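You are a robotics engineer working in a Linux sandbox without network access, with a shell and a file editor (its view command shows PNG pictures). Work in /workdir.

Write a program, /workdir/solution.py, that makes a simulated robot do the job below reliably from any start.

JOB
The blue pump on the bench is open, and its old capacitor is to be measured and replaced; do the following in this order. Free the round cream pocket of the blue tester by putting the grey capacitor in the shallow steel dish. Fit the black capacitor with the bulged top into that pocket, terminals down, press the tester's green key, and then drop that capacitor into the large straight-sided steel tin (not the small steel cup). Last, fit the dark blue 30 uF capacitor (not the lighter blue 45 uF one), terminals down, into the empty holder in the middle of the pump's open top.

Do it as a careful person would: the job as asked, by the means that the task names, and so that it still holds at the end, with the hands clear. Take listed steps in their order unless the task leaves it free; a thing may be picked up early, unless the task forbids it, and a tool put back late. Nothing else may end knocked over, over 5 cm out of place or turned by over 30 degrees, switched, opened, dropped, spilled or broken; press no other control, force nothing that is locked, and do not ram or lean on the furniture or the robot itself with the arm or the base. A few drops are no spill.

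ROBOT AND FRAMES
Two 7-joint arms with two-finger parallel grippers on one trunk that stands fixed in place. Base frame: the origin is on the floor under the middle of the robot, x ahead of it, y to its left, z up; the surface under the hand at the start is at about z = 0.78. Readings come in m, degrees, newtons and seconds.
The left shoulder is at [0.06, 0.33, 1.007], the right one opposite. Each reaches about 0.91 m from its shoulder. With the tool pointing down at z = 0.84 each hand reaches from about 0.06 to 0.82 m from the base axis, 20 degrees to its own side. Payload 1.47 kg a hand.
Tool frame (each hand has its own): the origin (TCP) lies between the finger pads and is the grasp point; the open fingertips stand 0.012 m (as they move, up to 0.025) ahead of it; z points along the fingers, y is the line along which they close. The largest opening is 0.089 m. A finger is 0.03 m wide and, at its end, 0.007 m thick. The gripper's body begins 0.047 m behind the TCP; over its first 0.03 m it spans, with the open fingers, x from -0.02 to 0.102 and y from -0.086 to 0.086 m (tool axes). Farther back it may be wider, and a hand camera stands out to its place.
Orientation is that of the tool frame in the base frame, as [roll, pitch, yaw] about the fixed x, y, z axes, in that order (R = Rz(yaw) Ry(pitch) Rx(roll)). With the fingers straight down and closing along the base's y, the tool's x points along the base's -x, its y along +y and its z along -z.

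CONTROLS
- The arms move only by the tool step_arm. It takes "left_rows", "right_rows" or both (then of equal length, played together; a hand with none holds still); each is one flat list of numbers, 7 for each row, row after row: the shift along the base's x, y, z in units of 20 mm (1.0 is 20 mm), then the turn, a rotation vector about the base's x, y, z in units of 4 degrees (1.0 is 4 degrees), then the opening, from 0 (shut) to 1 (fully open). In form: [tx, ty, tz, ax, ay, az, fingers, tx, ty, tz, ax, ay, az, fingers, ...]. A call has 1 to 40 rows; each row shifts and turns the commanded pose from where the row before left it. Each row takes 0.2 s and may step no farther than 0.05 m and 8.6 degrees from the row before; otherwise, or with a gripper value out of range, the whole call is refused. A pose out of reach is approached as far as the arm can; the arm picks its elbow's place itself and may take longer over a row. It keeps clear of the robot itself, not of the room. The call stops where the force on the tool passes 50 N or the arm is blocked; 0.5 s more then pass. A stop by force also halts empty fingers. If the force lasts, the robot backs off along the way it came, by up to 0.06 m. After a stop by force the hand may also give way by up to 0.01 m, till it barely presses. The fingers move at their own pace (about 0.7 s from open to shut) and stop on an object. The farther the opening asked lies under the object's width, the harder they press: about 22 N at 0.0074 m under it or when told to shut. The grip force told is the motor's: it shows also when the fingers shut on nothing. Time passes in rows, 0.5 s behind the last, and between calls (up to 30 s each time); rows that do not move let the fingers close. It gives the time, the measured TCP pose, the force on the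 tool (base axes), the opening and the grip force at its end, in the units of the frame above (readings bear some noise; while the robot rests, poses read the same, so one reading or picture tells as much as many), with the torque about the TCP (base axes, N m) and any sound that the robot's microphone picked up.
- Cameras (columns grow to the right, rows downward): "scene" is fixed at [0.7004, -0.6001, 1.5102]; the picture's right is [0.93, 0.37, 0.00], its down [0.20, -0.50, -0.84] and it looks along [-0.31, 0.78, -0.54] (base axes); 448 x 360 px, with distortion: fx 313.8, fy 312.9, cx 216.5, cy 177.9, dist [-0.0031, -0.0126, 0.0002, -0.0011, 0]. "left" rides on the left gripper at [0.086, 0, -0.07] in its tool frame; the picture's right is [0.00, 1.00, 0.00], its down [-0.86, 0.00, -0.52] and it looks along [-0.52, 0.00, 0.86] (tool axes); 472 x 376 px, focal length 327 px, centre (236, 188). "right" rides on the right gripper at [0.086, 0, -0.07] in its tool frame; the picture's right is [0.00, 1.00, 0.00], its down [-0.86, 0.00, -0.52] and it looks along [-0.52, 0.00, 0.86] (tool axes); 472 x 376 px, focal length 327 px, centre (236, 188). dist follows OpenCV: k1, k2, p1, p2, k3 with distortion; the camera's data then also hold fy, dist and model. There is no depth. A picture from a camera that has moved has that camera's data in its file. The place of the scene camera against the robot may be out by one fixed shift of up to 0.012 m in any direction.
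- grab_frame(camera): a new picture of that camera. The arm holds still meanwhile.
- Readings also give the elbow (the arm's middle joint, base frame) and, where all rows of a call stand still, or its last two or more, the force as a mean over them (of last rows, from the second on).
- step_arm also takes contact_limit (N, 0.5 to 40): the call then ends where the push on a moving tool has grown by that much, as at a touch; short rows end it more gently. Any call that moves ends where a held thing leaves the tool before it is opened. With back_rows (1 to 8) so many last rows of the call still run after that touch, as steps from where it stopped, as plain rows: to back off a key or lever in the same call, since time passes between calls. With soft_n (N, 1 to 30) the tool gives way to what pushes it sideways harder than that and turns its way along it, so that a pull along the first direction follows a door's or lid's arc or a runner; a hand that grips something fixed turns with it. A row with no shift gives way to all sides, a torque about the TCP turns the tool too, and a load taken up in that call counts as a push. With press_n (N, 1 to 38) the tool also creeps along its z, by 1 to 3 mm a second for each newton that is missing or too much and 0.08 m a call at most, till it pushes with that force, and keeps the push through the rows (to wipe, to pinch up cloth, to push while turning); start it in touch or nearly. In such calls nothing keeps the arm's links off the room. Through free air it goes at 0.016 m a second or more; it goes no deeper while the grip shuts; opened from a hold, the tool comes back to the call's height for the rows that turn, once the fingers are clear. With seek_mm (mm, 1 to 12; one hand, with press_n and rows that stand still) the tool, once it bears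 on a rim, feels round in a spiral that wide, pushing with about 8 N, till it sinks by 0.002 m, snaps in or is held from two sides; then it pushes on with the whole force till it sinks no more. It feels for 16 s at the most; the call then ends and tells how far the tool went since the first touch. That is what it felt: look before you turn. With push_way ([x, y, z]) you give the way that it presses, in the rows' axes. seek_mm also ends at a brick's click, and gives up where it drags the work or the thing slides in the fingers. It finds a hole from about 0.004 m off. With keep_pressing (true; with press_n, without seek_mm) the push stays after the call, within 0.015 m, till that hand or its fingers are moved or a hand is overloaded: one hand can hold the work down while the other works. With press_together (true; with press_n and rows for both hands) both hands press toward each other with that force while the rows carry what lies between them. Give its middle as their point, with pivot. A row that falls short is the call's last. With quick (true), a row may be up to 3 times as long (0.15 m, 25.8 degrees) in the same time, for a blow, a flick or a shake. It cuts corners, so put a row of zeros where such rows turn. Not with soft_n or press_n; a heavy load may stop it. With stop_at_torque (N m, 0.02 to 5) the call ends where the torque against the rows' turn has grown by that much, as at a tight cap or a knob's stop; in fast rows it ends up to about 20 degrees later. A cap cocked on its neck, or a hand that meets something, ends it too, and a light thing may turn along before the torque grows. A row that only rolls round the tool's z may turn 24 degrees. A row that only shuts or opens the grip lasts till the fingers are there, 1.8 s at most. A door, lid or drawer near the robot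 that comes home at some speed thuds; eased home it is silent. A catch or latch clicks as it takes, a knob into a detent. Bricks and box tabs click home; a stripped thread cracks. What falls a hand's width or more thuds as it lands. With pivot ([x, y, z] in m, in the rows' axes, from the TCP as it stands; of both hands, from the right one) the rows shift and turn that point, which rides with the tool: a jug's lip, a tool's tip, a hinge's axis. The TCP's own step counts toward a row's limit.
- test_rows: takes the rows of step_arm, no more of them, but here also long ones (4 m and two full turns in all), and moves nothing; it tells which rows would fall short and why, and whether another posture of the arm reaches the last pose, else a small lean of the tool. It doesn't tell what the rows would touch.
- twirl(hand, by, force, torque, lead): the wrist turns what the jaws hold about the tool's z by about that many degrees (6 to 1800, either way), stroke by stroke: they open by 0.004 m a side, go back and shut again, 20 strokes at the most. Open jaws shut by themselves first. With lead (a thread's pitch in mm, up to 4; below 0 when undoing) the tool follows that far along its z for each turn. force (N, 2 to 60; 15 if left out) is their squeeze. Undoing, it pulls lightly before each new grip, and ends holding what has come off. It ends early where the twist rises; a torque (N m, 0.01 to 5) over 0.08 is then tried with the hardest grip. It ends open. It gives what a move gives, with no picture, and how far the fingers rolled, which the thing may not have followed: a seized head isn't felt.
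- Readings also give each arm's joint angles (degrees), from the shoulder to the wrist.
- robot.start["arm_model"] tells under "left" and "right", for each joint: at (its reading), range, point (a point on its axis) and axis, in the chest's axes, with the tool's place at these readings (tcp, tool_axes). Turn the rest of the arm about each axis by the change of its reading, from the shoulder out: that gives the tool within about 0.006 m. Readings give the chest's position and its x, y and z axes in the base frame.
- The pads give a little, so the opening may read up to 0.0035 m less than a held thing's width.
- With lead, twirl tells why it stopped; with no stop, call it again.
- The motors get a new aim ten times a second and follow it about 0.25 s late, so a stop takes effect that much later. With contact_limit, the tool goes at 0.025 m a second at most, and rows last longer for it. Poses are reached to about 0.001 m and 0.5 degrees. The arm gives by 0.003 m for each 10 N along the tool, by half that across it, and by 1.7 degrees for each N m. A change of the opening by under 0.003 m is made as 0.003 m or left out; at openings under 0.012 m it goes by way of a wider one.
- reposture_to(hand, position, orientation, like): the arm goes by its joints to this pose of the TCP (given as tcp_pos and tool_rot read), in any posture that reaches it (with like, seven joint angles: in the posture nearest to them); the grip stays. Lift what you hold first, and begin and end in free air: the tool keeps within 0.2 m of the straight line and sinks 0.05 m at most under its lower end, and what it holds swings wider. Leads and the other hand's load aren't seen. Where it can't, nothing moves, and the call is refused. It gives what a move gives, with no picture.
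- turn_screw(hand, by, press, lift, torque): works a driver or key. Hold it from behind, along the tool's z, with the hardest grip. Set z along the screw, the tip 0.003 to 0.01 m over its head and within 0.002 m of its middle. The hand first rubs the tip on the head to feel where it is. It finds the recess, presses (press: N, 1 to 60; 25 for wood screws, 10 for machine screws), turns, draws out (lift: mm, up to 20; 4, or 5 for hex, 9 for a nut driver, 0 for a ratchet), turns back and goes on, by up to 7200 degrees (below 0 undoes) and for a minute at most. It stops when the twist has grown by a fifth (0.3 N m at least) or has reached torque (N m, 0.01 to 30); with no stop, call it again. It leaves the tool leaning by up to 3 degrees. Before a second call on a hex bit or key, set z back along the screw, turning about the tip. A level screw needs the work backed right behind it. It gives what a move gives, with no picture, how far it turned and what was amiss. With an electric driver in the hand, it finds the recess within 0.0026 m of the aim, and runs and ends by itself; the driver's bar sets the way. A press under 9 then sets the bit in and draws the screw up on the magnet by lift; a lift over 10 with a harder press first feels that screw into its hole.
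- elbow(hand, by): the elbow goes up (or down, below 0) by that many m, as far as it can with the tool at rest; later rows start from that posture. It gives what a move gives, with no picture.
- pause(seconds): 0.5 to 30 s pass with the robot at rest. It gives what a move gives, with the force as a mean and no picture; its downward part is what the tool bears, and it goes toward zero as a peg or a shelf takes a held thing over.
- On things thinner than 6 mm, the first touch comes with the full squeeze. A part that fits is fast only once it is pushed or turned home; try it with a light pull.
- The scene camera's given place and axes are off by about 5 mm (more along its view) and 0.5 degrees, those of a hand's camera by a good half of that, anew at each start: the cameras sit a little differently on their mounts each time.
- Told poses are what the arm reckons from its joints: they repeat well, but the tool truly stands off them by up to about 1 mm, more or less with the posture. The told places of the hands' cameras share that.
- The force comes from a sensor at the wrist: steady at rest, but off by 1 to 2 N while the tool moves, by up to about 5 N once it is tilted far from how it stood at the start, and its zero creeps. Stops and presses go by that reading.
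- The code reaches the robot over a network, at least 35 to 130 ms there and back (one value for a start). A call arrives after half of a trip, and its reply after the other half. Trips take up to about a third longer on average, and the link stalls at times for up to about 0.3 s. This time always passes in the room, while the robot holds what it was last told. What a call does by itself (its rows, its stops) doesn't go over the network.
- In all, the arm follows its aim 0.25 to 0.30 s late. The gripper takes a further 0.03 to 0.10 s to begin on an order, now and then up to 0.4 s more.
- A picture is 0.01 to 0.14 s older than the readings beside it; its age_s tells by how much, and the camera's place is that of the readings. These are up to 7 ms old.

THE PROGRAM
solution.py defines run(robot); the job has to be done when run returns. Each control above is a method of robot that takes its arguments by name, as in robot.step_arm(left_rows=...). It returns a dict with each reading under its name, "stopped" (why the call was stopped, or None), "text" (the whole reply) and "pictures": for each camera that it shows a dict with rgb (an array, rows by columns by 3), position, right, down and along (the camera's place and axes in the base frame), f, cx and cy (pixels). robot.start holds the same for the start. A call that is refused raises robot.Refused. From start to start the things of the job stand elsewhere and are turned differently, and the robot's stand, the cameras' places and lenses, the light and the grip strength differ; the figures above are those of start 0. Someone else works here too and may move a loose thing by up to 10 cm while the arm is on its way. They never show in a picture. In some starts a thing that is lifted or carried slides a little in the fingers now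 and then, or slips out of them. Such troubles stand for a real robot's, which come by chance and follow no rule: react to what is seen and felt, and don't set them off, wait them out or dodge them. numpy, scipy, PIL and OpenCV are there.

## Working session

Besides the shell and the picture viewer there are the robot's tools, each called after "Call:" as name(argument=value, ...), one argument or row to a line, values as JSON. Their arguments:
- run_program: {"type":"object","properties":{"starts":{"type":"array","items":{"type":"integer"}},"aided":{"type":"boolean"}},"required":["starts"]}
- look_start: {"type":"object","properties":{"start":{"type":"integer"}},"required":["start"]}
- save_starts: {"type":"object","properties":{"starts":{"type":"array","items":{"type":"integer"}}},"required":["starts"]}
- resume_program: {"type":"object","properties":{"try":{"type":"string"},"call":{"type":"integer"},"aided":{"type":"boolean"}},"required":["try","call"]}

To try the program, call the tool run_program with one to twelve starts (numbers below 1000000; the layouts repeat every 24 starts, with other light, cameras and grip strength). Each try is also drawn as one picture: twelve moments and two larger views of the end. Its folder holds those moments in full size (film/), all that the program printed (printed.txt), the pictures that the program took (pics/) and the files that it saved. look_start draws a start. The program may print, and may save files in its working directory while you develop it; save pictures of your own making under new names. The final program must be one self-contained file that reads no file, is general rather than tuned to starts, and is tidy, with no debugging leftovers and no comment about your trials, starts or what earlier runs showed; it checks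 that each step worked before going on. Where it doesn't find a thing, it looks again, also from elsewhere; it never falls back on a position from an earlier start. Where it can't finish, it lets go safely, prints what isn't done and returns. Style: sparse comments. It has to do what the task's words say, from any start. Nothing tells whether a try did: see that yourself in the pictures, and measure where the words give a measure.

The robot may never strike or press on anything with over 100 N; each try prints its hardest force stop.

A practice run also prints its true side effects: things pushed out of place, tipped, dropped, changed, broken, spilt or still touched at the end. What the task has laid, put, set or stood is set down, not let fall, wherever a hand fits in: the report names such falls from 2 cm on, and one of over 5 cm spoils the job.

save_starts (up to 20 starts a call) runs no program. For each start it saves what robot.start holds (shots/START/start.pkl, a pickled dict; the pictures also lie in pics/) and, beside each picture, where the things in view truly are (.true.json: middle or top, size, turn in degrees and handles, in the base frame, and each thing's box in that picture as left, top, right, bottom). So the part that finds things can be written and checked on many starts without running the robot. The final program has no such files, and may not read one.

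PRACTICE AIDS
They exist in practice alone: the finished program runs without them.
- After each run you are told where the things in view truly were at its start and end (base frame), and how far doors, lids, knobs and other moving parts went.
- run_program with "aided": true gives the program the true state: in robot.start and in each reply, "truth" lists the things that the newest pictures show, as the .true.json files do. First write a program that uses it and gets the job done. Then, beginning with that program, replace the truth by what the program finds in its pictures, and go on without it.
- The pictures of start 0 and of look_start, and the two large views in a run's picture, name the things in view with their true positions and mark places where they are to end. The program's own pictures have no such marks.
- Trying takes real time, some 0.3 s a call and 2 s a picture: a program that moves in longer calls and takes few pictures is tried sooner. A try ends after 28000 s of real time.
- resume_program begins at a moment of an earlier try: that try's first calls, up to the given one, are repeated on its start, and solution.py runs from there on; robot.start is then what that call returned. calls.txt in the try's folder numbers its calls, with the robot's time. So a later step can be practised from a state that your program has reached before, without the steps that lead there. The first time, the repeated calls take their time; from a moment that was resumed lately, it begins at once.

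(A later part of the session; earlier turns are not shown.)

```bash
cd /workdir && cat src/c_eyes.py
```

```text
# ------------------------------------------------------------------- seeing

CAMERA_PLACE = np.array([0.086, 0, -0.07])
CAMERA_AXES = np.array([[0, 1, 0], [-0.8557, 0, -0.5175], [-0.5175, 0, 0.8557]])
CELL = 0.0025  # of the plan views that are searched

# The straight edges of one open finger's outline, in the tool frame.
FINGER_EDGES = np.array([[(15, 52.5, -4), (15, 52.3, 8)], [(15, 50.5, 10.4), (15, 47, 10.3)],
                         [(11, 44.4, 9.7), (-11, 44.4, 9.7)], [(-14.3, 44.4, 7), (-13.4, 44.4, -16)]]) / 1000
# Radius and height of the circles that each round thing shows from above.
CIRCLES = {
    "key": [(0.012, KEY_TOP)],
    "pocket": [(0.0234, 0.835), (0.034, 0.835)],
    "holder": [(0.0217, 1.094), (0.0244, 1.094), (0.0655, 1.095), (0.0773, 1.0925)],
    "dish": [(0.0752, 0.822), (0.063, 0.794)],
    "tin": [(0.0597, 0.8693), (0.058, 0.782)],
}
# Radius and height along each capacitor, from its terminals up.
CAN = [(0.0185, 0), (0.0202, 0.003), (0.0202, 0.007), (0.02, 0.082)]
PROFILES = {"grey": CAN + [(0.017, 0.085)], "blue": CAN + [(0.017, 0.085)],
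            "black": CAN + [(0.014, 0.0865), (0.008, 0.089), (0.002, 0.09)]}
# Heights at which a capacitor may come to rest: the bench, the dish or pocket, the tester, the holder, the pump.
LEVELS = (BENCH_Z, 0.8, 0.83, 1.049, 1.09)


def ramp(value, low, high):
    return np.clip((value - low) / (high - low), 0, 1)


def circle(radius, z, count=48):
    """Points on a level circle, and its direction there."""
    angles = np.linspace(0, 2 * np.pi, count, endpoint=False)
    return radius * heading(angles) + z * UP, heading(angles + np.pi / 2)


def circles_outline(circles):
    points, tangents = np.hstack([circle(*c) for c in circles])
    return lambda eye: (points, tangents)


def finger_outline(eye):
    edges = np.vstack([FINGER_EDGES, FINGER_EDGES * (1, -1, 1)])
    ways = edges[:, 1] - edges[:, 0]
    return np.vstack([edges[:, 0] + t * ways for t in np.linspace(0, 1, 8)]), np.tile(ways, (8, 1))


def capacitor_outline(name):
    skin = np.vstack([circle(*ring)[0] for ring in PROFILES[name]])
    creases = np.hstack([circle(*CAN[-1], 24)] + [circle(*PROFILES[name][-1], 72)] * (name != "black"))

    def outline(eye):
        along = unit(skin.mean(0) - eye)
        side = unit(np.cross(along, (0.36, 0.8, 0.48)))
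        local = (skin - eye) @ np.array([side, np.cross(along, side), along]).T
        flat = local[:, :2] / local[:, 2:]
        hull = cv2.convexHull(flat.astype(np.float32), returnPoints=False)[:, 0]
        hull = np.append(hull, hull[0])
        run = np.append(0, np.cumsum(np.linalg.norm(np.diff(flat[hull], axis=0), axis=1)))
        index, part = np.divmod(np.interp(np.arange(80) / 80 * run[-1], run, np.arange(len(hull))), 1)
        corners, ways = skin[hull], np.diff(skin[hull], axis=0)
        index = index.astype(int)
        border = np.array([corners[index] + part[:, None] * ways[index], ways[index]])
        return np.hstack([border, creases]) if along[2] < -0.6 else border

    return outline


def freedom(shifts, turns=(), pivot=(0, 0, 0)):
    """The likely errors of a pose, as rows of a shift and a turn about its origin."""
    return np.array([(*shift, 0, 0, 0) for shift in shifts] + [(*np.cross(pivot, turn), *turn) for turn in turns])


def align(views, outline, turn, shift, errors, reaches):
    """Move a shape till its outline lies on the pictures' edges; also tell how much of it then has one."""
    total = np.zeros(len(errors))
    for reach in reaches:
        found = []
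        for view in views:
            points, tangents = outline(turn.T @ (view.place - shift))
            levers = points @ turn.T
            seen, slope, miss, strength = view.edges(levers + shift, tangents @ turn.T, reach)
            found.append(np.c_[slope, np.cross(levers, slope), miss, strength][seen])
        found = np.vstack(found)
        in_sight = min(len(found) / len(points) / 0.6, 1)
        if in_sight < 0.3:
            return turn, shift, 0.0
        rows, miss, strength = found[:, :6] @ errors.T, found[:, 6], found[:, 7]
        step = np.zeros(len(errors))
        for scale in reach * np.array([1, 0.5, 0.25, 0.25]):
            weighted = rows.T * strength / (scale ** 2 + (miss - rows @ step) ** 2) / 3
            step = np.linalg.solve(weighted @ rows + np.eye(len(errors)), weighted @ miss - total)
        total += step
        twist = step @ errors
        turn, shift = Rotation.from_rotvec(twist[3:]).as_matrix() @ turn, shift + twist[:3]
    return turn, shift, in_sight * np.mean(strength * np.exp(-0.5 * (miss - rows @ step) ** 2))


def edge_field(image):
    """The gradient squared as a complex number, so that both senses of an edge count alike."""
    gradient = (cv2.Sobel(image, -1, 1, 0) + 1j * cv2.Sobel(image, -1, 0, 1)) / 8
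    return np.atleast_3d(gradient ** 2).sum(2)


def correlate(image, kernel):
    return cv2.filter2D(np.float32(image), -1, np.float32(kernel), borderType=cv2.BORDER_CONSTANT)


class Camera:
    """A hand's camera; its true seat and its colour cast are learnt from how it shows the open fingers."""

    def __init__(self):
        self.place, self.axes = CAMERA_PLACE, CAMERA_AXES
        self.cast = np.zeros(3, np.float32)
        self.fingers = []

    def calibrate(self, picture):
        view = View(picture, Camera(), np.zeros(3), np.eye(3))
        pads = view.project([(x, y, z) for x in (-0.003, 0, 0.003) for y in (-0.0444, 0.0444)
                             for z in (-0.01, -0.006, -0.002)])
        dark = np.median(view.sample(view.lab[..., 0], pads))
        self.fingers.append((np.minimum(view.lab[..., :1], dark + 25), np.median(view.sample(view.log, pads), 0)))
        view.lab, self.cast = (np.mean(part, 0) for part in zip(*self.fingers))
        errors = freedom(0.003 * np.eye(3), 0.003 * np.eye(3), CAMERA_PLACE)
        fits = [align([view], finger_outline, np.eye(3), np.array([x, y, 0]), errors, (16, 10, 6, 3, 2, 2))
                for x, y in ((0, 0), (0.004, 0), (-0.004, 0), (0, 0.004), (0, -0.004))]
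        turn, shift, _ = max(fits, key=lambda fit: fit[2])
        self.place, self.axes = turn.T @ (CAMERA_PLACE - shift), CAMERA_AXES @ turn


class View:
    """One picture of a hand's camera, taken with the tool at a known pose."""

    def __init__(self, picture, camera, tcp, tool):
        self.camera, self.tcp, self.tool = camera, tcp, tool
        self.focal, self.centre = picture["f"], np.array([picture["cx"], picture["cy"]]) - 0.5
        rgb = cv2.GaussianBlur(np.float32(picture["rgb"]), (0, 0), 0.8)
        self.lab = cv2.cvtColor(rgb / 255, cv2.COLOR_RGB2Lab)
        self.log = np.log(rgb + 8)
        self.open = np.zeros(rgb.shape[:2], np.float32)
        self.open[3:-3, 3:-3] = 1
        self.colours = {}

    @property
    def place(self):
        return self.tcp + self.tool @ self.camera.place

    @property
    def axes(self):
        return self.camera.axes @ self.tool.T

    def project(self, points):
        local = (points - self.place) @ self.axes.T
        return self.focal * local[..., :2] / np.maximum(local[..., 2:], 0.01) + self.centre

    def sample(self, image, pixels):
        flat = np.float32(pixels).reshape(-1, 1, 2)
        return cv2.remap(image, flat, None, cv2.INTER_LINEAR).reshape(pixels.shape[:-1] + image.shape[2:]).squeeze()

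    def cover(self, points):
        """Leave out of account what lies behind the hull of these points."""
        cv2.fillConvexPoly(self.open, cv2.convexHull(np.int32(self.project(points))), 0)

    def cover_fingers(self, opening):
        half, tip = opening / 2, finger_tip(opening)
        for side in (-1, 1):
            corners = [(x, side * (half + out), tip - back) for x in (-0.016, 0.016)
                       for out, back in ((-0.001, 0), (0.009, 0), (-0.001, 0.05), (0.028, 0.05))]
            self.cover(self.tcp + np.array(corners) @ self.tool.T)

    def colour(self, name):
        """How well each pixel suits a thing's colour, from 0 to 1."""
        if not self.colours:
            red, green, blue = np.moveaxis(self.log - self.camera.cast, 2, 0)
            red, blue, light = red - green, blue - green, green - np.median(green[self.open > 0])
            self.colours = {
                "key": ramp(-red - blue, 0.5, 1.0),
                # Only the dark blue capacitor earns the second part; the first allows for glare on it.
                "blue": 0.45 * ramp(blue + 0.75 * red, 0.05, 0.15) * ramp(blue, 0.1, 0.2) + 0.55 * ramp(blue, 0.58, 0.66),
                "black": ramp(np.hypot(red + 0.04, blue - 0.06), 0.1, 0.05) * ramp(light, 0.2, -0.05),
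                "grey": ramp(np.hypot(red + 0.04, blue - 0.045), 0.07, 0.03) * ramp(abs(light - 0.2), 0.5, 0.3),
            }
        return self.colours[name]

    def edges(self, points, tangents, reach):
        """For each point of an outline: whether it is in sight, how it moves across the outline in the
        picture as it shifts, how many pixels away the likeliest edge lies, and how clear that is."""
        pixels = self.project(points)
        across = unit(self.project(points + 1e-4 * unit(tangents)) - pixels + 1e-9) @ [[0, 1], [-1, 0]]
        slope = ((self.project(points[:, None] + 1e-4 * np.eye(3)) - pixels[:, None]) @ across[..., None])[..., 0] / 1e-4
        offsets = np.arange(-reach - 1, reach + 1.1, 0.5)
        strip = np.atleast_3d(self.sample(self.lab, pixels[:, None] + offsets[:, None] * across[:, None]))
        change = np.linalg.norm(strip[:, 2:] - strip[:, :-2], axis=2)
        before, peak, after, offsets = change[:, :-2], change[:, 1:-1], change[:, 2:], offsets[2:-2]
        strength = peak / (peak + 2) * ((peak >= before) & (peak >= after))
        best = np.arange(len(points)), (np.sqrt(peak) * strength * np.exp(-(offsets / reach) ** 2)).argmax(1)
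        miss = offsets + 0.25 * (before - after) / np.minimum(before - 2 * peak + after, -1e-3)
        return self.sample(self.open, pixels) > 0.9, slope, miss[best], strength[best]

    def plan(self, image, corner, size, z):
        """The picture laid on a level plane: rows run along y and columns along x."""
        lens = np.array([[self.focal, 0, self.centre[0]], [0, self.focal, self.centre[1]], [0, 0, 1]])
        to_pixels = lens @ self.axes @ np.array([(CELL, 0, 0), (0, CELL, 0), at_height(corner, z) - self.place]).T
        blur = max(0.6 * CELL * self.focal / max(self.place[2] - z, 0.1), 0.5)
        plan = cv2.warpPerspective(cv2.GaussianBlur(image, (0, 0), blur), to_pixels, (size, size),
                                   flags=cv2.INTER_LINEAR | cv2.WARP_INVERSE_MAP, borderMode=cv2.BORDER_REPLICATE)
        cells = np.arange(size)
        plan[to_pixels[2, 0] * cells + to_pixels[2, 1] * cells[:, None] + to_pixels[2, 2] < 0.05] = 0
        return plan


class Search:
    """Matches flat shapes against several views, over a square of the bench."""

    def __init__(self, views, centre, reach, colour=None):
        self.views, self.reach, self.colour = views, reach, colour
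        self.half = int((reach + 0.08) / CELL)
        self.corner = centre[:2] - self.half * CELL
        self.layers = {}

    def layer(self, view, z):
        def plan(image):
            return view.plan(image, self.corner, 2 * self.half + 1, z)

        if (view, z) not in self.layers:
            field, seen = edge_field(plan(view.lab)), np.float32(plan(view.open) > 0.97)
            tint = seen * plan(view.colour(self.colour)) if self.colour else None
            self.layers[view, z] = seen, seen * field / (np.abs(field) + 2), tint
        return self.layers[view, z]

    def scores(self, shapes):
        """A map of how well shapes with a common middle match; each is a mask and its height."""
        total, weight = 0, 0.3
        for view in self.views:
            score = 0
            for mask, z in shapes:
                seen, field, tint = self.layer(view, z)
                kernel = edge_field(cv2.GaussianBlur(mask, (0, 0), 0.6))
                kernel /= np.abs(kernel).sum()
                score += correlate(field.real, kernel.real) + correlate(field.imag, kernel.imag)
                weight += cv2.blur(seen, (len(mask) - 14,) * 2) / len(shapes)
                if self.colour:
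                    border = cv2.dilate(mask, np.ones((7, 7))) - mask
                    score += correlate(tint, mask / mask.sum() - 0.7 * border / border.sum())
            total += cv2.dilate(score / len(shapes), np.ones((3, 3)))
        return cv2.GaussianBlur(total / weight, (0, 0), 1)

    def best(self, shapes, count):
        """The best places for the shapes, each after its score."""
        scores = self.scores(shapes)
        cells = np.argwhere(scores == cv2.dilate(scores, np.ones((15, 15))))
        cells = cells[np.linalg.norm(cells - self.half, axis=1) * CELL <= self.reach]
        cells = cells[np.argsort(-scores[tuple(cells.T)])[:count]]
        return [(scores[tuple(cell)], self.corner + CELL * cell[::-1]) for cell in cells]


def flat_shape(radius, length=0.0, yaw=0.0):
    """The mask of a disc or, with a length, of a bar."""
    half = int(max(radius, length / 2) / CELL) + 7
    y, x = CELL * np.mgrid[-half:half + 1, -half:half + 1]
    depth = radius - np.hypot(x, y)
    if length:
        along, across = x * np.cos(yaw) + y * np.sin(yaw), y * np.cos(yaw) - x * np.sin(yaw)
        depth = np.minimum(radius - np.abs(across), length / 2 - np.abs(along))
    return np.float32(ramp(depth, -CELL / 2, CELL / 2))


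def fit_round(views, name, place, reaches=(9, 5, 3, 2, 2)):
    _, shift, support = align(views, circles_outline(CIRCLES[name]), np.eye(3), at_height(place, 0),
                              freedom(0.01 * np.eye(3)[:2]), reaches)
    return shift[:2], support


def search_round(views, name, centre, reach):
    """Where a round thing stands within reach of the centre, or None."""
    colour, enough = ("key", 0.8) if name == "key" else (None, 0.38)
    search = Search(views, centre, reach, colour)
    fits = [(score, *fit_round(views, name, place, (4, 3, 2, 2)))
            for score, place in search.best([(flat_shape(radius), z) for radius, z in CIRCLES[name]], 3)]
    fits = [fit for fit in fits if fit[0] > enough and fit[2] > 0.46]
    return max(fits, key=lambda fit: fit[0] + fit[2])[1] if fits else None


def body_colour(view, cap):
    """How well the pixels that would show the capacitor's upper part suit it."""
    points = np.vstack([circle(0.013, z, 12)[0] for z in (0.035, 0.05, 0.065, 0.075)])
    pixels = view.project(points @ cap.axes.T + cap.foot)
    return view.sample(view.colour(cap.name), pixels)[view.sample(view.open, pixels) > 0.9]


def fit_capacitor(views, cap, errors=None, reaches=(9, 5, 3, 2, 2)):
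    """Refine a guess; the marks tell how well the outline and the colour agree."""
    if errors is None:
        height, lean = (0.001, 0.02) if cap.axis[2] > 0.999 else (0.004, 0.15)
        errors = freedom(np.diag([0.01, 0.01, height]), lean * cap.axes.T[:2], cap.middle - cap.foot)
    turn, foot, support = align(views, capacitor_outline(cap.name), cap.axes, cap.foot, errors, reaches)
    cap = Capacitor(cap.name, foot, turn[:, 2])
    colour = np.concatenate([body_colour(view, cap) for view in views])
    return cap, support, colour.sum() / (len(colour) + 1)


def bright_end_first(view, cap):
    """Turn a lying capacitor end for end if need be: its terminal end bears a bright band."""
    facing = circle(CAP_RADIUS, 0)[0] @ cap.axes.T
    facing = facing[facing @ unit(view.place - cap.middle) > 0.4 * CAP_RADIUS]
    ends = [cap, Capacitor(cap.name, cap.point(cap.length), -cap.axis)]
    light = [max(np.median(view.sample(view.lab[..., 0], view.project(end.point(h) + facing)))
                 for h in (0.003, 0.005, 0.007)) for end in ends]
    return ends[np.argmax(light)]


def search_capacitor(views, name, centre, reach, levels=(BENCH_Z,), fallen=False):
    """Poses that the capacitor may have, the likeliest first, each with its marks."""
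    search, length = Search(views, centre, reach, name), CAP_LENGTH[name]
    standing = [(score, Capacitor(name, at_height(xy, level), UP)) for level in levels
                for score, xy in search.best([(flat_shape(CAP_RADIUS), level + 0.082)], 2)]
    guesses = [cap for _, cap in sorted(standing, key=lambda guess: -guess[0])[:6]]
    if fallen:
        lying = [(score, at_height(xy, level + CAP_RADIUS), yaw) for level in levels for yaw in np.arange(12) * np.pi / 12
                 for score, xy in search.best([(flat_shape(CAP_RADIUS, length, yaw), level + CAP_RADIUS)], 2)]
        for _, middle, yaw in sorted(lying, key=lambda guess: -guess[0])[:8]:
            for pitch in np.radians([0, 180, 22, 158, 50, 130]):
                axis = np.cos(pitch) * heading(yaw) + np.sin(pitch) * UP
                guesses.append(Capacitor(name, middle - length / 2 * axis + 0.03 * np.sin(pitch) * UP, axis))
    fits = [fit_capacitor(views, guess) for guess in guesses]
    return sorted(fits, key=lambda fit: -fit[1] - 0.7 * fit[2])


def fit_load(view, load):
    """Where the held capacitor sits between the pads now; it may have slid down or swivelled."""
    held, (x, y, z) = load.moved(view.tool, view.tcp), view.tool.T
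    fits = []
    for slide in np.arange(-2, 7) * 0.007:
        guess = held.moved(np.eye(3), -slide * UP)
        loose = 2.5 if slide else 1.0
        errors = freedom([0.0015 * loose * x, 0.0015 * loose * z, 0.0003 * y, 0.003 * UP], [0.02 * loose * y],
                         view.tcp - guess.foot)
        cap, support, _ = fit_capacitor([view], guess, errors)
        fits.append((support + 0.03 * (slide == 0), cap))
    support, cap = max(fits, key=lambda fit: fit[0])
    return cap.moved(view.tool.T, -view.tool.T @ view.tcp), support
```

```bash
cd /workdir && cat src/d_arm.py src/e_plan.py
```

```text
# --------------------------------------------------------------------- arms

class Arm:
    """One arm of the robot: its latest readings, and the pose it was last told to take."""

    def __init__(self, robot, hand, bench):
        self.robot, self.hand, self.bench = robot, hand, bench
        self.model = Kinematics(robot.start, hand)
        self.camera = Camera()
        self.load = None  # the held capacitor, in the tool frame
        self.asked = 1.0
        self.note(robot.start)
        self.aim, self.aim_axes = self.tcp, self.axes

    @property
    def held(self):
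        return self.load.moved(self.axes, self.tcp)

    def note(self, reply):
        self.tcp = np.array(reply[self.hand + "_tcp_pos"])
        self.axes = Rotation.from_euler("xyz", reply[self.hand + "_tool_rot"], degrees=True).as_matrix()
        self.q = np.radians(reply[self.hand + "_joint angles"])
        self.force = np.array(reply[self.hand + "_wrist_force"])
        self.opening = reply[self.hand + "_opening"]
        self.heard = str(reply.get("heard", ""))

    def order(self, control, tcp, axes, may_stop=False, **arguments):
        """Give one order, make sure that the load is still there, and tell whether the order was cut short."""
        try:
            reply = control(**arguments)
        except self.robot.Refused as why:
            raise Retry(f"a move was refused: {why}")
        self.note(reply)
        stopped = reply["stopped"]
        self.aim, self.aim_axes = (self.tcp, self.axes) if stopped or tcp is None else (tcp, axes)
        if self.load and (self.opening < 0.038 or "left the" in str(stopped)):
            self.note(self.robot.pause(seconds=2))
            if self.opening < 0.03:
                name, self.load = self.load.name, None
                self.bench.lose(name, self.tcp)
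                raise Retry(f"the {name} capacitor slipped out of the fingers")
        if stopped and not may_stop:
            raise Retry(f"a move was cut short: {stopped}")
        return bool(stopped)

    def swing(self, q):
        """Move by the joints."""
        (tcp,), (axes,), _, _ = self.model.forward(q[None])
        turn = Rotation.from_matrix(axes).as_euler("xyz", degrees=True)
        self.order(self.robot.reposture_to, tcp, axes, hand=self.hand, position=tcp.tolist(),
                   orientation=turn.tolist(), like=np.degrees(q).tolist())

    def move(self, tcp, axes=None, opening=None, pace=0.02, **options):
        """Move in a straight line, by at most pace metres a row."""
        if opening is not None:
            self.asked = min(opening / FULL_OPENING, 1.0)
        axes = self.aim_axes if axes is None else axes
        shift = tcp - self.aim
        turn = Rotation.from_matrix(axes @ self.aim_axes.T).as_rotvec(degrees=True)
        count = int(min(max(np.linalg.norm(shift) / pace, np.linalg.norm(turn) / 5, 1) + 1, 40))
        row = [float(v) for v in (*(shift / 0.02 / count), *(turn / 4 / count), self.asked)]
        pressing = "press_n" in options
        return self.order(self.robot.step_arm, None if pressing else tcp, axes, pressing or "contact_limit" in options,
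                          **{self.hand + "_rows": row * count}, **options)

    def grip(self, opening):
        self.move(self.aim, opening=opening)

    def look(self, picture=None):
        """Take a picture; it also tells how a held capacitor sits in the fingers now."""
        picture = picture or self.robot.grab_frame(camera=self.hand)["pictures"][self.hand]
        if self.opening > FULL_OPENING - 0.001 and len(self.camera.fingers) < 4:
            self.camera.calibrate(picture)
        view = View(picture, self.camera, self.tcp, self.axes)
        if self.load:
            load, support = fit_load(view, self.load)
            if support > 0.35:
                self.load = load
            ends = np.vstack([circle(CAP_RADIUS + 0.001, z)[0] for z in (0, 0.084)])
            view.cover(self.held.foot + ends @ self.held.axes.T)
        view.cover_fingers(self.opening)
        return view


# ----------------------------------------------------------------- planning

GRASP_OPENING, NARROW_OPENING = 0.066, 0.049
LEVEL_VIEW = np.radians(31)  # the tilt at which the hand's camera looks straight down
TILTS = np.radians([31, 20, 10, 0, 40, 48, 55, 62, 70])
YAWS = np.radians(np.arange(-180, 180, 15))


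@dataclass
class Stance:
    """The tool's axes at one place, and the TCP's stops there from the lowest on."""
    axes: np.ndarray
    stops: list
    cost: float = 0.0
    opening: float = GRASP_OPENING


@dataclass
class Plan:
    """Which arm takes a capacitor, how it is to sit in the fingers, and where it goes."""
    arm: Arm
    load: Capacitor
    stance: Stance
    target: str = None


def angle_between(axes, other):
    return np.arccos(np.clip((np.trace(axes.T @ other) - 1) / 2, -1, 1))


def load_for(name, tilt, height, short=0.0):
    """A capacitor in the tool frame, with the TCP that high over its terminals and that short of its axis."""
    axis = np.array([np.sin(tilt), 0, -np.cos(tilt)])
    return Capacitor(name, short * np.sign(tilt) * np.array([np.cos(tilt), 0, np.sin(tilt)]) - height * axis, axis)


def grip_height(load):
    return -load.foot @ load.axis


def resting_tilt(load):
    """The tool's tilt that stands the load upright or, if it is held square across, lays it level."""
    tilt = np.arctan2(load.axis[0], -load.axis[2])
    return tilt if abs(tilt) < np.radians(83) else tilt - np.copysign(np.pi / 2, tilt)


class Planner:
    """Chooses arms and stances that are in reach and clear of everything known."""

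    def __init__(self, bench, arms):
        self.bench, self.arms = bench, arms
        self.active = arms[0]
        self.homes = []  # places where things were seen to stand on the bench

    def other(self, arm):
        return self.arms[arm is self.arms[0]]

    def rest_posture(self, arm):
        yaw = np.sign(arm.model.shoulder[1]) * np.radians(50)
        spot = at_height(arm.model.shoulder + 0.26 * heading(yaw), 1.3)
        return arm.model.solve(spot, tool_axes(yaw, np.radians(20)))[0][0]

    def obstacles(self, arm, without=(), floor=BENCH_Z, resting=True):
        found = self.bench.obstacles(without, floor)
        other = self.other(arm)
        other.model.add_to(found, self.rest_posture(other) if resting else other.q)
        return found

    def best(self, arm, stances, obstacles, load=None):
        """The cheapest of the stances, or None if the arm can take none of them."""
        stops = np.array([stance.stops for stance in stances])
        count, each = stops.shape[:2]
        q, reached = arm.model.solve(stops.reshape(-1, 3), np.repeat([stance.axes for stance in stances], each, 0))
        close, far = (room.reshape(count, each).min(1)
                      for room in arm.model.clearance(q, obstacles, stances[0].opening, load))
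        q = np.unwrap(q.reshape(count, each, 7), axis=1)
        slack = np.minimum(q - arm.model.limits[:, 0], arm.model.limits[:, 1] - q).min((1, 2))
        cost = (80 * np.maximum(0.035 - far, 0) + 60 * np.maximum(0.012 - close, 0) + 6 * np.maximum(0.3 - slack, 0)
                + 0.5 * np.abs(q[:, :, 4]).max(1) + 0.3 * np.abs(q[:, 0, 6]) + 0.3 * (arm is not self.active))
        fits = (reached.reshape(count, each).all(1) & (np.ptp(q, axis=1).max(1) < 1.2)
                & (close > 0) & (far > 0.006) & (slack > 0.04))
        for stance, more in zip(stances, cost):
            stance.cost += more
        return min((stance for stance, fit in zip(stances, fits) if fit), key=lambda stance: stance.cost, default=None)

    def view_stance(self, arm, point, distance, like=None):
        """A stance that aims the camera at a point, with the tool turned as nearly like the given axes as can be."""
        bearing = arm.model.bearing(point)
        like = tool_axes(bearing, LEVEL_VIEW) if like is None else like
        yaws = (np.arctan2(like[0, 1], -like[1, 1]), bearing, bearing - 0.8, bearing + 0.8)
        in_the_way = self.bench.obstacles(CAP_LENGTH, 0)
        stances = []
        for axes in [like] + [tool_axes(yaw, tilt) for yaw in yaws for tilt in TILTS]:
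            back = -axes @ CAMERA_AXES[2]
            hidden = in_the_way.distance(point + np.arange(0.08, distance, 0.02)[:, None] * back).min() < 0.01
            stances += [Stance(axes, [point + more * distance * back - axes @ CAMERA_PLACE],
                               3 * (angle_between(axes, like) + abs(np.log(more)) + hidden), FULL_OPENING)
                        for more in (1, 0.8, 1.3, 1.7)]
        return self.best(arm, stances, self.obstacles(arm, floor=CARRY_Z - 0.02), arm.load)

    def pick_stance(self, arm, cap, load, like=None):
        obstacles = self.obstacles(arm, [cap.name])
        for opening in (GRASP_OPENING, NARROW_OPENING):
            stances = []
            for axes in cap.axes @ tool_axes(YAWS, np.arctan2(load.axis[0], -load.axis[2])):
                grasp, roll = cap.foot - axes @ load.foot, axes[2, 1]
                if abs(roll) < 0.72:
                    way = unit(UP - roll * axes[:, 1])
                    hover = grasp + 0.06 * way + max(CARRY_Z - 0.01 - grasp[2], 0.02) * UP
                    cost = 2 * abs(roll) + (0 if like is None else angle_between(axes, like))
                    stances.append(Stance(axes, [grasp, grasp + 0.025 * way, grasp + 0.06 * way, hover], cost, opening))
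            stance = self.best(arm, stances, obstacles)
            if stance:
                stance.cost += opening == NARROW_OPENING
                return stance
        return None

    def put_stance(self, arm, load, target, like=None):
        """Its stops: where the fingers let go, half way up, over the target, and where it can be seen from."""
        shape, place, tilt = ROUNDS[target], self.bench.places[target], resting_tilt(load)
        low = max(shape.floor, shape.rim + 0.018 - grip_height(load)) if target == "tin" else shape.floor
        over = max(shape.rim + 0.035, CARRY_Z + 0.01)
        underside = load.moved(tool_axes(0, tilt), 0).underside
        ahead, _, above = tool_axes(0, tilt) @ CAMERA_PLACE - underside
        hidden = max(ahead + (CAP_RADIUS - ahead) * (above + over - shape.rim) / (above - h) for h in (0, 0.085))
        back = 0 if target == "spot" else hidden + 0.037
        stances = []
        for yaw in arm.model.bearing(place) + YAWS:
            axes = tool_axes(yaw, tilt)
            stops = [at_height(place, z) - load.moved(axes, 0).underside for z in (low, (low + over) / 2, over)]
            stances.append(Stance(axes, stops + [stops[-1] - back * heading(yaw)],
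                                  0 if like is None else 0.3 * angle_between(axes, like)))
        return self.best(arm, stances, self.obstacles(arm, [load.name]))

    def key_stance(self, arm):
        stances = []
        for tilt in TILTS:
            tip = np.array([-0.014 * (tilt > 0), 0, finger_tip(0)])
            for axes in tool_axes(arm.model.bearing(self.bench.places["key"]) + YAWS, tilt):
                touch = at_height(self.bench.places["key"], KEY_TOP) - axes @ tip
                stances.append(Stance(axes, [touch + h * UP for h in (-KEY_TRAVEL, 0.02, 0.06)], abs(tilt - 0.3), 0))
        return self.best(arm, stances, self.obstacles(arm))

    def grips(self, cap, loads):
        plans = [Plan(arm, load, self.pick_stance(arm, cap, load)) for arm in self.arms for load in loads]
        return [plan for plan in plans if plan.stance]

    def upright_grips(self, cap, target):
        """Grips as deep as the sockets on the way allow."""
        height = 0.077 if target == "holder" or cap.foot[2] > 1 else 0.068
        plans = self.grips(cap, [load_for(cap.name, tilt, height) for tilt in TILTS])
        for plan in plans:
            plan.stance.cost += 1.5 * abs(resting_tilt(plan.load) - LEVEL_VIEW)
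        return plans

    def cheapest(self, plans, target):
        best, least = None, np.inf
        for plan in sorted(plans, key=lambda plan: plan.stance.cost):
            put = plan.stance.cost < least and self.put_stance(plan.arm, plan.load, target)
            if put and plan.stance.cost + put.cost < least:
                best, least = Plan(plan.arm, plan.load, plan.stance, target), plan.stance.cost + put.cost
        return best

    def free_spots(self, name, near):
        """Roomy places on the part of the bench where things were seen to stand."""
        hull = cv2.convexHull(np.float32(self.homes))
        low, high = np.min(self.homes, 0), np.max(self.homes, 0)
        spots = np.array([(x, y, 0.8) for x in np.arange(low[0], high[0], 0.015) for y in np.arange(low[1], high[1], 0.015)
                          if cv2.pointPolygonTest(hull, (float(x), float(y)), False) > 0])
        obstacles = self.bench.obstacles([name], 0)
        room = np.minimum(obstacles.distance(spots), obstacles.distance(spots + 0.15 * UP))
        worth = np.minimum(room, 0.09) - 0.1 * np.linalg.norm(spots[:, :2] - near[:2], axis=1)
        worth[room < 0.045] = -np.inf
        for _ in range(10):
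            if np.isfinite(worth.max()):
                spot = spots[worth.argmax()]
                worth[np.linalg.norm(spots - spot, axis=1) < 0.045] = -np.inf
                yield spot[:2]

    def by_a_spot(self, plans, name, near, target=None):
        """The best of the grips that can set the capacitor down at a free spot, from which the target is in reach."""
        for spot in self.free_spots(name, near) if plans else ():
            self.bench.places["spot"] = spot
            plan = self.cheapest(plans, "spot")
            standing = Capacitor(name, at_height(spot, BENCH_Z), UP)
            if plan and (target is None or self.cheapest(self.upright_grips(standing, target), target)):
                return plan
        return None

    def plan(self, cap, target):
        """Straight to the target if possible; else to stand it up, or at least to lay it in the open."""
        if cap.upright:
            plans = self.upright_grips(cap, target)
            return self.cheapest(plans, target) or self.by_a_spot(plans, cap.name, cap.foot, target)
        to_stand = [load_for(cap.name, tilt, 0.064, 0.011) for tilt in np.radians([-56, -48, -40, 66, 74])]
        to_lay = [load_for(cap.name, tilt, height, 0.01) for tilt in (-np.pi / 2, np.pi / 2)
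                  for height in (0.042, 0.027, 0.057, 0.012, 0.072)]
        return (self.by_a_spot(self.grips(cap, to_stand), cap.name, cap.foot, target)
                or self.by_a_spot(self.grips(cap, to_lay), cap.name, cap.foot))
```

```bash
cd /workdir && cat src/f_job.py tools/logger.py
```

```text
# ------------------------------------------------------------------ the job

ATTEMPTS = 14


class Job:
    def __init__(self, robot):
        self.robot = robot
        self.bench = Bench()
        self.arms = [Arm(robot, hand, self.bench) for hand in ("left", "right")]
        self.planner = Planner(self.bench, self.arms)

    # ---- getting about

    def lift_clear(self, arm, obstacles):
        centres, radii, close = arm.model.balls(arm.q[None], arm.opening, arm.load)
        heights = np.arange(0, 0.2, 0.01)
        room = (obstacles.distance(centres[:, :close] + heights[:, None, None] * UP) - radii[:close]).min(1)
        if room[0] < 0.01 < room.max():
            arm.move(arm.aim + heights[np.argmax(room > min(0.025, room.max() - 0.001))] * UP, pace=0.015)

    def travel(self, arm, goal):
        """Take the arm to a posture, over everything loose and round everything tall."""
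        obstacles = self.planner.obstacles(arm, floor=CARRY_Z - 0.02, resting=False)
        self.lift_clear(arm, obstacles)
        rolls = [roll for roll in goal[6] + 2 * np.pi * np.arange(-1, 2) if abs(roll) < 4.2]
        goal = np.append(goal[:6], min(rolls, key=lambda roll: abs(roll - arm.q[6])))
        stops = arm.model.route(arm.q, goal, obstacles, arm.opening, arm.load)
        if stops is None:
            rest = self.planner.rest_posture(arm)
            legs = [arm.model.route(a, b, obstacles, arm.opening, arm.load) for a, b in ((arm.q, rest), (rest, goal))]
            if None in legs:
                raise Retry("there is no clear way")
            stops = legs[0] + legs[1]
        for stop in stops:
            start = arm.q
            count = int(np.abs(stop - start).max() / np.radians(75)) + 1
            for i in range(1, count + 1):
                arm.swing(start + (stop - start) * i / count)

    def rest(self, arm):
        goal = self.planner.rest_posture(arm)
        if np.abs(arm.q - goal).max() > 0.3:
            self.travel(arm, goal)

    def take(self, arm, stance):
        """Go to the last stop of a stance, with the other arm out of the way."""
        if stance is None:
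            raise Retry("the place is out of reach")
        self.rest(self.planner.other(arm))
        self.planner.active = arm
        self.travel(arm, arm.model.solve(stance.stops[-1], stance.axes)[0][0])

    # ---- finding things

    def look_at(self, point, distance, like=None, arms=None):
        arms = arms or [arm for arm in self.arms if arm.load] or self.arms
        options = [(self.planner.view_stance(arm, point, distance, like), arm) for arm in arms]
        stance, arm = min(options, key=lambda option: option[0].cost if option[0] else np.inf)
        self.take(arm, stance)
        if not arm.load and arm.asked < 1:
            arm.grip(FULL_OPENING)
        return arm.look()

    def tour(self, near, z, wide=False):
        """Views of a place and of its surroundings, or of all that is in reach."""
        spots = [near, *(near + 0.2 * heading(np.radians([180, 60, -60, 120, -120, 0]))[:, :2])]
        if wide:
            spots += list(0.55 * heading(np.radians([0, 35, -35, 70, -70]))[:, :2])
        for spot in spots:
            try:
                yield self.look_at(at_height(spot, z), 0.42 if z < 1 else 0.3), spot
            except Retry as why:
                print(f"no view from here: {why}")

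    def find_round(self, name, near, reach, views=()):
        place = search_round(views, name, near, reach) if views else None
        if place is None:
            for view, spot in self.tour(near, CIRCLES[name][0][1], wide=True):
                place = search_round([view], name, *((near, reach) if name == "pocket" else (spot, 0.3)))
                if place is not None:
                    break
            else:
                raise GiveUp(f"the {name} cannot be found")
        self.bench.places[name] = place

    def candidates(self, views, name, near, reach, colour_needed, **options):
        """The distinct poses that the pictures bear out and that lie outside all other things."""
        obstacles, found = self.bench.obstacles([name]), []
        for cap, support, colour in search_capacitor(views, name, near, reach, **options):
            if (support > 0.45 and colour > colour_needed and obstacles.distance(cap.middle) > 0.009
                    and all(np.linalg.norm(cap.middle[:2] - other.middle[:2]) > 0.03 for other in found)):
                found.append(cap)
        return found

    def find_capacitor(self, name):
        """Look for a capacitor that may stand or lie anywhere, and confirm it from two sides."""
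        for view, spot in self.tour(self.bench.lost[name], 0.8):
            self.refresh(view, but=name)
            for guess in self.candidates([view], name, spot, 0.24, 0.25, levels=LEVELS, fallen=True)[:3]:
                try:
                    close = self.look_at(guess.middle, 0.25)
                    levels = [level for level in LEVELS if abs(level - guess.underside[2]) < 0.08]
                    for cap in self.candidates([close], name, guess.middle, 0.05, 0.25, levels=levels, fallen=True)[:1]:
                        arm = self.planner.active
                        aside = tool_axes(arm.model.bearing(cap.middle), 0.1 if arm.axes[2, 2] > -0.92 else 1.0)
                        views = [close, self.look_at(cap.middle, 0.24, aside, [arm])]
                        cap = bright_end_first(close, cap) if cap.axis[2] < 0.5 else cap
                        cap, support, colour = fit_capacitor(views, cap)
                        if support > 0.45 and colour > 0.4:
                            return self.bench.note(cap)
                except Retry as why:
                    print(f"no closer view: {why}")
        raise GiveUp(f"the {name} capacitor cannot be found")

    def track(self, view, name):
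        """Note where the picture shows a round thing, at or near its known place; tell whether it does."""
        place, support = fit_round([view], name, self.bench.places[name])
        if support < 0.46:
            place = search_round([view], name, self.bench.places[name], 0.13)
        if place is not None:
            self.bench.places[name] = place
        return place is not None

    def follow(self, view, cap, needed=0.42):
        """The capacitor as the picture shows it, at or near its known place; or None."""
        seen, support, colour = fit_capacitor([view], cap)
        if support > needed and colour > 0.15:
            return self.bench.note(seen)
        moved = self.candidates([view], cap.name, cap.foot, 0.13, 0.42) if cap.upright else None
        return self.bench.note(moved[0]) if moved else None

    def refresh(self, view, but=None):
        """Keep up with the loose things in a picture, which may have been moved."""
        def in_view(place):
            return np.abs(view.project(at_height(place, 0.82)) - view.centre).max() < 300

        for name in ("dish", "tin"):
            if name in self.bench.places and in_view(self.bench.places[name]):
                self.track(view, name)
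        for cap in list(self.bench.capacitors.values()):
            if cap.name != but and in_view(cap.middle):
                self.follow(view, cap, 0.55)

    def confirm(self, view, cap, tolerance, needed=0.42):
        seen = self.follow(view, cap, needed)
        if seen is None:
            self.bench.lose(cap.name, cap.middle)
            raise Retry(f"the {cap.name} capacitor is not where it was")
        if np.linalg.norm(seen.middle - cap.middle) > tolerance:
            raise Retry(f"the {cap.name} capacitor has moved")
        return seen

    def survey(self):
        bench = self.bench
        views = [arm.look(self.robot.start["pictures"][arm.hand]) for arm in self.arms]
        self.find_round("key", np.array([0.45, 0.0]), 0.8, views)
        self.find_round("pocket", bench.places["key"], KEY_TO_POCKET + 0.012, views)
        self.find_round("holder", bench.beside_pocket((-0.05, 0.3)), 0.3, views)
        middle = bench.beside_pocket((-0.2, 0.05))
        for name in ("dish", "tin"):
            self.find_round(name, middle, 0.45, views)
        bench.note(Capacitor("grey", at_height(bench.places["pocket"], ROUNDS["pocket"].floor), UP))
        for name in ("black", "blue"):
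            bench.lose(name, middle)
            found = self.candidates(views, name, middle, 0.45, 0.45)
            cap = bench.note(found[0]) if found else self.find_capacitor(name)
            self.planner.homes.append(cap.middle[:2])
        self.planner.homes += list(bench.places.values())

    # ---- handling

    def pick(self, plan):
        arm, load = plan.arm, plan.load
        cap = self.bench.capacitors[load.name]
        view = self.look_at(cap.point(0.06), 0.28, plan.stance.axes if cap.upright else None, [arm])
        self.refresh(view, but=cap.name)
        cap = self.confirm(view, cap, 0.02)
        stance = self.planner.pick_stance(arm, cap, load, plan.stance.axes)
        self.take(arm, stance)
        seen = self.confirm(arm.look(), cap, 0.008)
        axes = Rotation.from_rotvec(np.cross(cap.axis, seen.axis)).as_matrix() @ stance.axes
        grasp = seen.foot - axes @ load.foot
        arm.move(grasp + stance.stops[2] - stance.stops[0], axes, stance.opening)
        if arm.move(grasp, axes, contact_limit=6) and np.linalg.norm(arm.tcp - grasp) > 0.004:
            self.bench.lose(cap.name, cap.middle)
            raise Retry(f"the fingers met something beside the {cap.name} capacitor")
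        if cap.upright:
            self.confirm(arm.look(), seen, 0.006, 0.3)
        arm.grip(0)
        self.bench.lose(cap.name, cap.middle)
        if not 0.037 < arm.opening < 0.044:
            arm.grip(stance.opening)
            raise Retry(f"the grasp missed the {cap.name} capacitor")
        arm.load = load
        arm.look()
        arm.move(arm.tcp + 0.04 * UP, pace=0.01)

    def lower(self, arm, target, axes, z, **options):
        """Bring the load's underside to a height over the middle of the target."""
        return arm.move(at_height(self.bench.places[target], z) - arm.load.moved(axes, 0).underside, axes, **options)

    def put(self, arm, target):
        """Set the load down in the target; a loose grip is first renewed if it has to go into a socket."""
        name, shape = arm.load.name, ROUNDS[target]
        stance = self.planner.put_stance(arm, arm.load, target, arm.axes)
        self.take(arm, stance)
        view, planned = arm.look(), self.bench.places[target]
        if target != "spot" and not self.track(view, target):
            self.find_round(target, planned, 0.15)
            raise Retry(f"the {target} was not where it had been")
        if np.linalg.norm(self.bench.places[target] - planned) > 0.02:
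            raise Retry(f"the {target} has moved")

        def upright():
            return tool_axes(np.arctan2(stance.axes[0, 1], -stance.axes[1, 1]), resting_tilt(arm.load))

        self.lower(arm, target, upright(), max(arm.held.underside[2], shape.rim + 0.03))
        self.lower(arm, target, upright(), shape.rim + 0.012, contact_limit=5)
        view, planned = arm.look(), self.bench.places[target]
        if target in ("dish", "tin") and self.track(view, target):
            if np.linalg.norm(self.bench.places[target] - planned) > 0.012:
                raise Retry(f"the {target} has moved")
        if arm.held.underside[2] > shape.rim + 0.003:
            self.lower(arm, target, upright(), shape.rim + 0.005, contact_limit=5)
        if target == "tin":
            deep_enough = shape.rim - 0.03
            arm.move(at_height(arm.aim, stance.stops[0][2]), contact_limit=5)
        else:
            deep_enough = shape.floor + 0.012
            arm.move(arm.aim + (shape.floor - 0.02 - arm.held.underside[2]) * UP, contact_limit=5)
        if arm.held.underside[2] > deep_enough:
            arm.look()
        if arm.held.underside[2] > deep_enough and target in SOCKETS:
            arm.move(arm.aim, press_n=8, seek_mm=7, push_way=[0, 0, -1])
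            arm.look()
        if arm.held.underside[2] > deep_enough:
            raise Retry(f"the {name} capacitor does not go down into the {target}")
        cap, arm.load = arm.held, None
        cap = self.bench.note(cap.moved(np.eye(3), (shape.floor - cap.underside[2]) * UP))
        arm.grip(GRASP_OPENING)
        arm.move(at_height(arm.aim, stance.stops[2][2] + 0.01))
        return cap

    def transfer(self, name, target):
        """Bring a capacitor into a round thing and see that it is there, starting over after each mishap."""
        goal, set_down = target, False
        for _ in range(ATTEMPTS):
            try:
                if not self.planner.active.load:
                    cap = self.bench.capacitors.get(name) or self.find_capacitor(name)
                    inside = self.bench.holds(target, cap)
                    if inside and (set_down or target == "tin"):
                        return
                    plan = self.planner.plan(cap, target)
                    if plan is None and inside:
                        return
                    if plan is None:
                        raise GiveUp(f"the {name} capacitor cannot be grasped where it is")
                    goal, set_down = plan.target, False
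                    self.pick(plan)
                arm = self.planner.active
                cap = self.put(arm, goal)
                set_down = goal == target
                view = arm.look()
                self.refresh(view, but=name)
                self.confirm(view, cap, 0.1)
            except Retry as why:
                print(why)
        raise GiveUp(f"the {name} capacitor does not get into the {target}")

    def press_key(self):
        options = [(self.planner.key_stance(arm), arm) for arm in self.arms]
        stance, arm = min(options, key=lambda option: option[0].cost if option[0] else np.inf)
        if stance is None:
            raise GiveUp("the key is out of reach")
        if not self.track(self.look_at(at_height(self.bench.places["key"], KEY_TOP), 0.22, stance.axes, [arm]), "key"):
            self.find_round("key", self.bench.places["key"], 0.15)
        stance = self.planner.key_stance(arm)
        arm.grip(0)
        self.take(arm, stance)
        down, near, above = stance.stops
        arm.move(near - 0.01 * UP, stance.axes)
        free = arm.force
        if not arm.move(down - 0.004 * UP, contact_limit=3):
            raise Retry("the fingers missed the key")
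        top, clicked = arm.tcp[2], False
        for _ in range(20):
            arm.move(arm.aim + at_height(0.0004 * (arm.force - free), -0.003))
            clicked |= "click" in arm.heard
            if (arm.force - free)[2] > 40 or top - arm.tcp[2] > (0.0034 if clicked else 0.005):
                break
        arm.move(above)
        if not clicked:
            raise Retry("the key did not click")

    def test(self):
        for _ in range(3):
            try:
                return self.press_key()
            except Retry as why:
                print(why)
        raise GiveUp("the key cannot be pressed")

    def let_go(self):
        """Set down whatever is still held, and take the hands away."""
        arm = self.planner.active
        for _ in range(3):
            try:
                if arm.load and self.planner.by_a_spot([Plan(arm, arm.load, Stance(arm.axes, []))], arm.load.name, arm.tcp):
                    self.put(arm, "spot")
                if arm.load:
                    arm.move(at_height(arm.aim, BENCH_Z), contact_limit=5)
                    arm.load = None
                    arm.grip(GRASP_OPENING)
                return self.rest(arm)
            except Retry as why:
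                print(why)

    def work(self):
        steps = [("find the things on the bench", self.survey),
                 ("put the grey capacitor in the dish", lambda: self.transfer("grey", "dish")),
                 ("fit the black capacitor into the tester", lambda: self.transfer("black", "pocket")),
                 ("press the green key", self.test),
                 ("drop the black capacitor into the tin", lambda: self.transfer("black", "tin")),
                 ("fit the dark blue capacitor into the pump", lambda: self.transfer("blue", "holder"))]
        try:
            while steps:
                steps[0][1]()
                steps.pop(0)
        except GiveUp as why:
            print(f"Giving up: {why}.")
        self.let_go()
        print("Not done: " + "; ".join(words for words, _ in steps) + "." if steps else "The job is done.")


def run(robot):
    Job(robot).work()


import pickle, sys
_f=open('trace.txt','w')
def tr(*a): print(*a,file=_f,flush=True)
class Logged:
    def __init__(s,robot):
        s.r=robot; s.start=robot.start; s.Refused=robot.Refused; s.log=[('start',{},robot.start,[])]; s.n=0
    def __getattr__(s,name):
        f=getattr(s.r,name)
        def call(**kw):
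            fr=sys._getframe(1); st=[]
            while fr and len(st)<7:
                if fr.f_code.co_name in('run','_run'): break
                st.append(fr.f_code.co_name); fr=fr.f_back
            s.n+=1
            try: r=f(**kw)
            except s.Refused as e:
                tr(s.n,name,'REFUSED',e); print(s.n,name,'REFUSED',e); raise
            s.log.append((name,kw,r,st))
            h=kw.get('hand') or kw.get('camera') or ('left' if 'left_rows' in kw else 'right')
            if h+'_tcp_pos' in r:
                extra={k:v for k,v in r.items() if not k.startswith(('left','right','chest')) and k not in('stopped','time_s','text','pictures','truth')}
                tr(s.n,r['time_s'],'/'.join(st[2::-1]),h[0],r[h+'_tcp_pos'],r[h+'_tool_rot'],'F',r[h+'_wrist_force'],'o',r[h+'_opening'],r[h+'_grip_force'],('CONTACT' if 'as much as was asked' in str(r['stopped']) else r['stopped']) or '',{k:v for k,v in extra.items() if not k.startswith('stopped')} or '')
            else: tr(s.n,name,'/'.join(st[2::-1]),h,'#%d'%(len(s.log)-1))
            return r
        return call
_run=run
def run(robot):
    L=Logged(robot)
    try: _run(L)
    except Exception:
        import traceback; traceback.print_exc(file=sys.stdout)
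    finally: pickle.dump(L.log,open('log.pkl','wb'))
```

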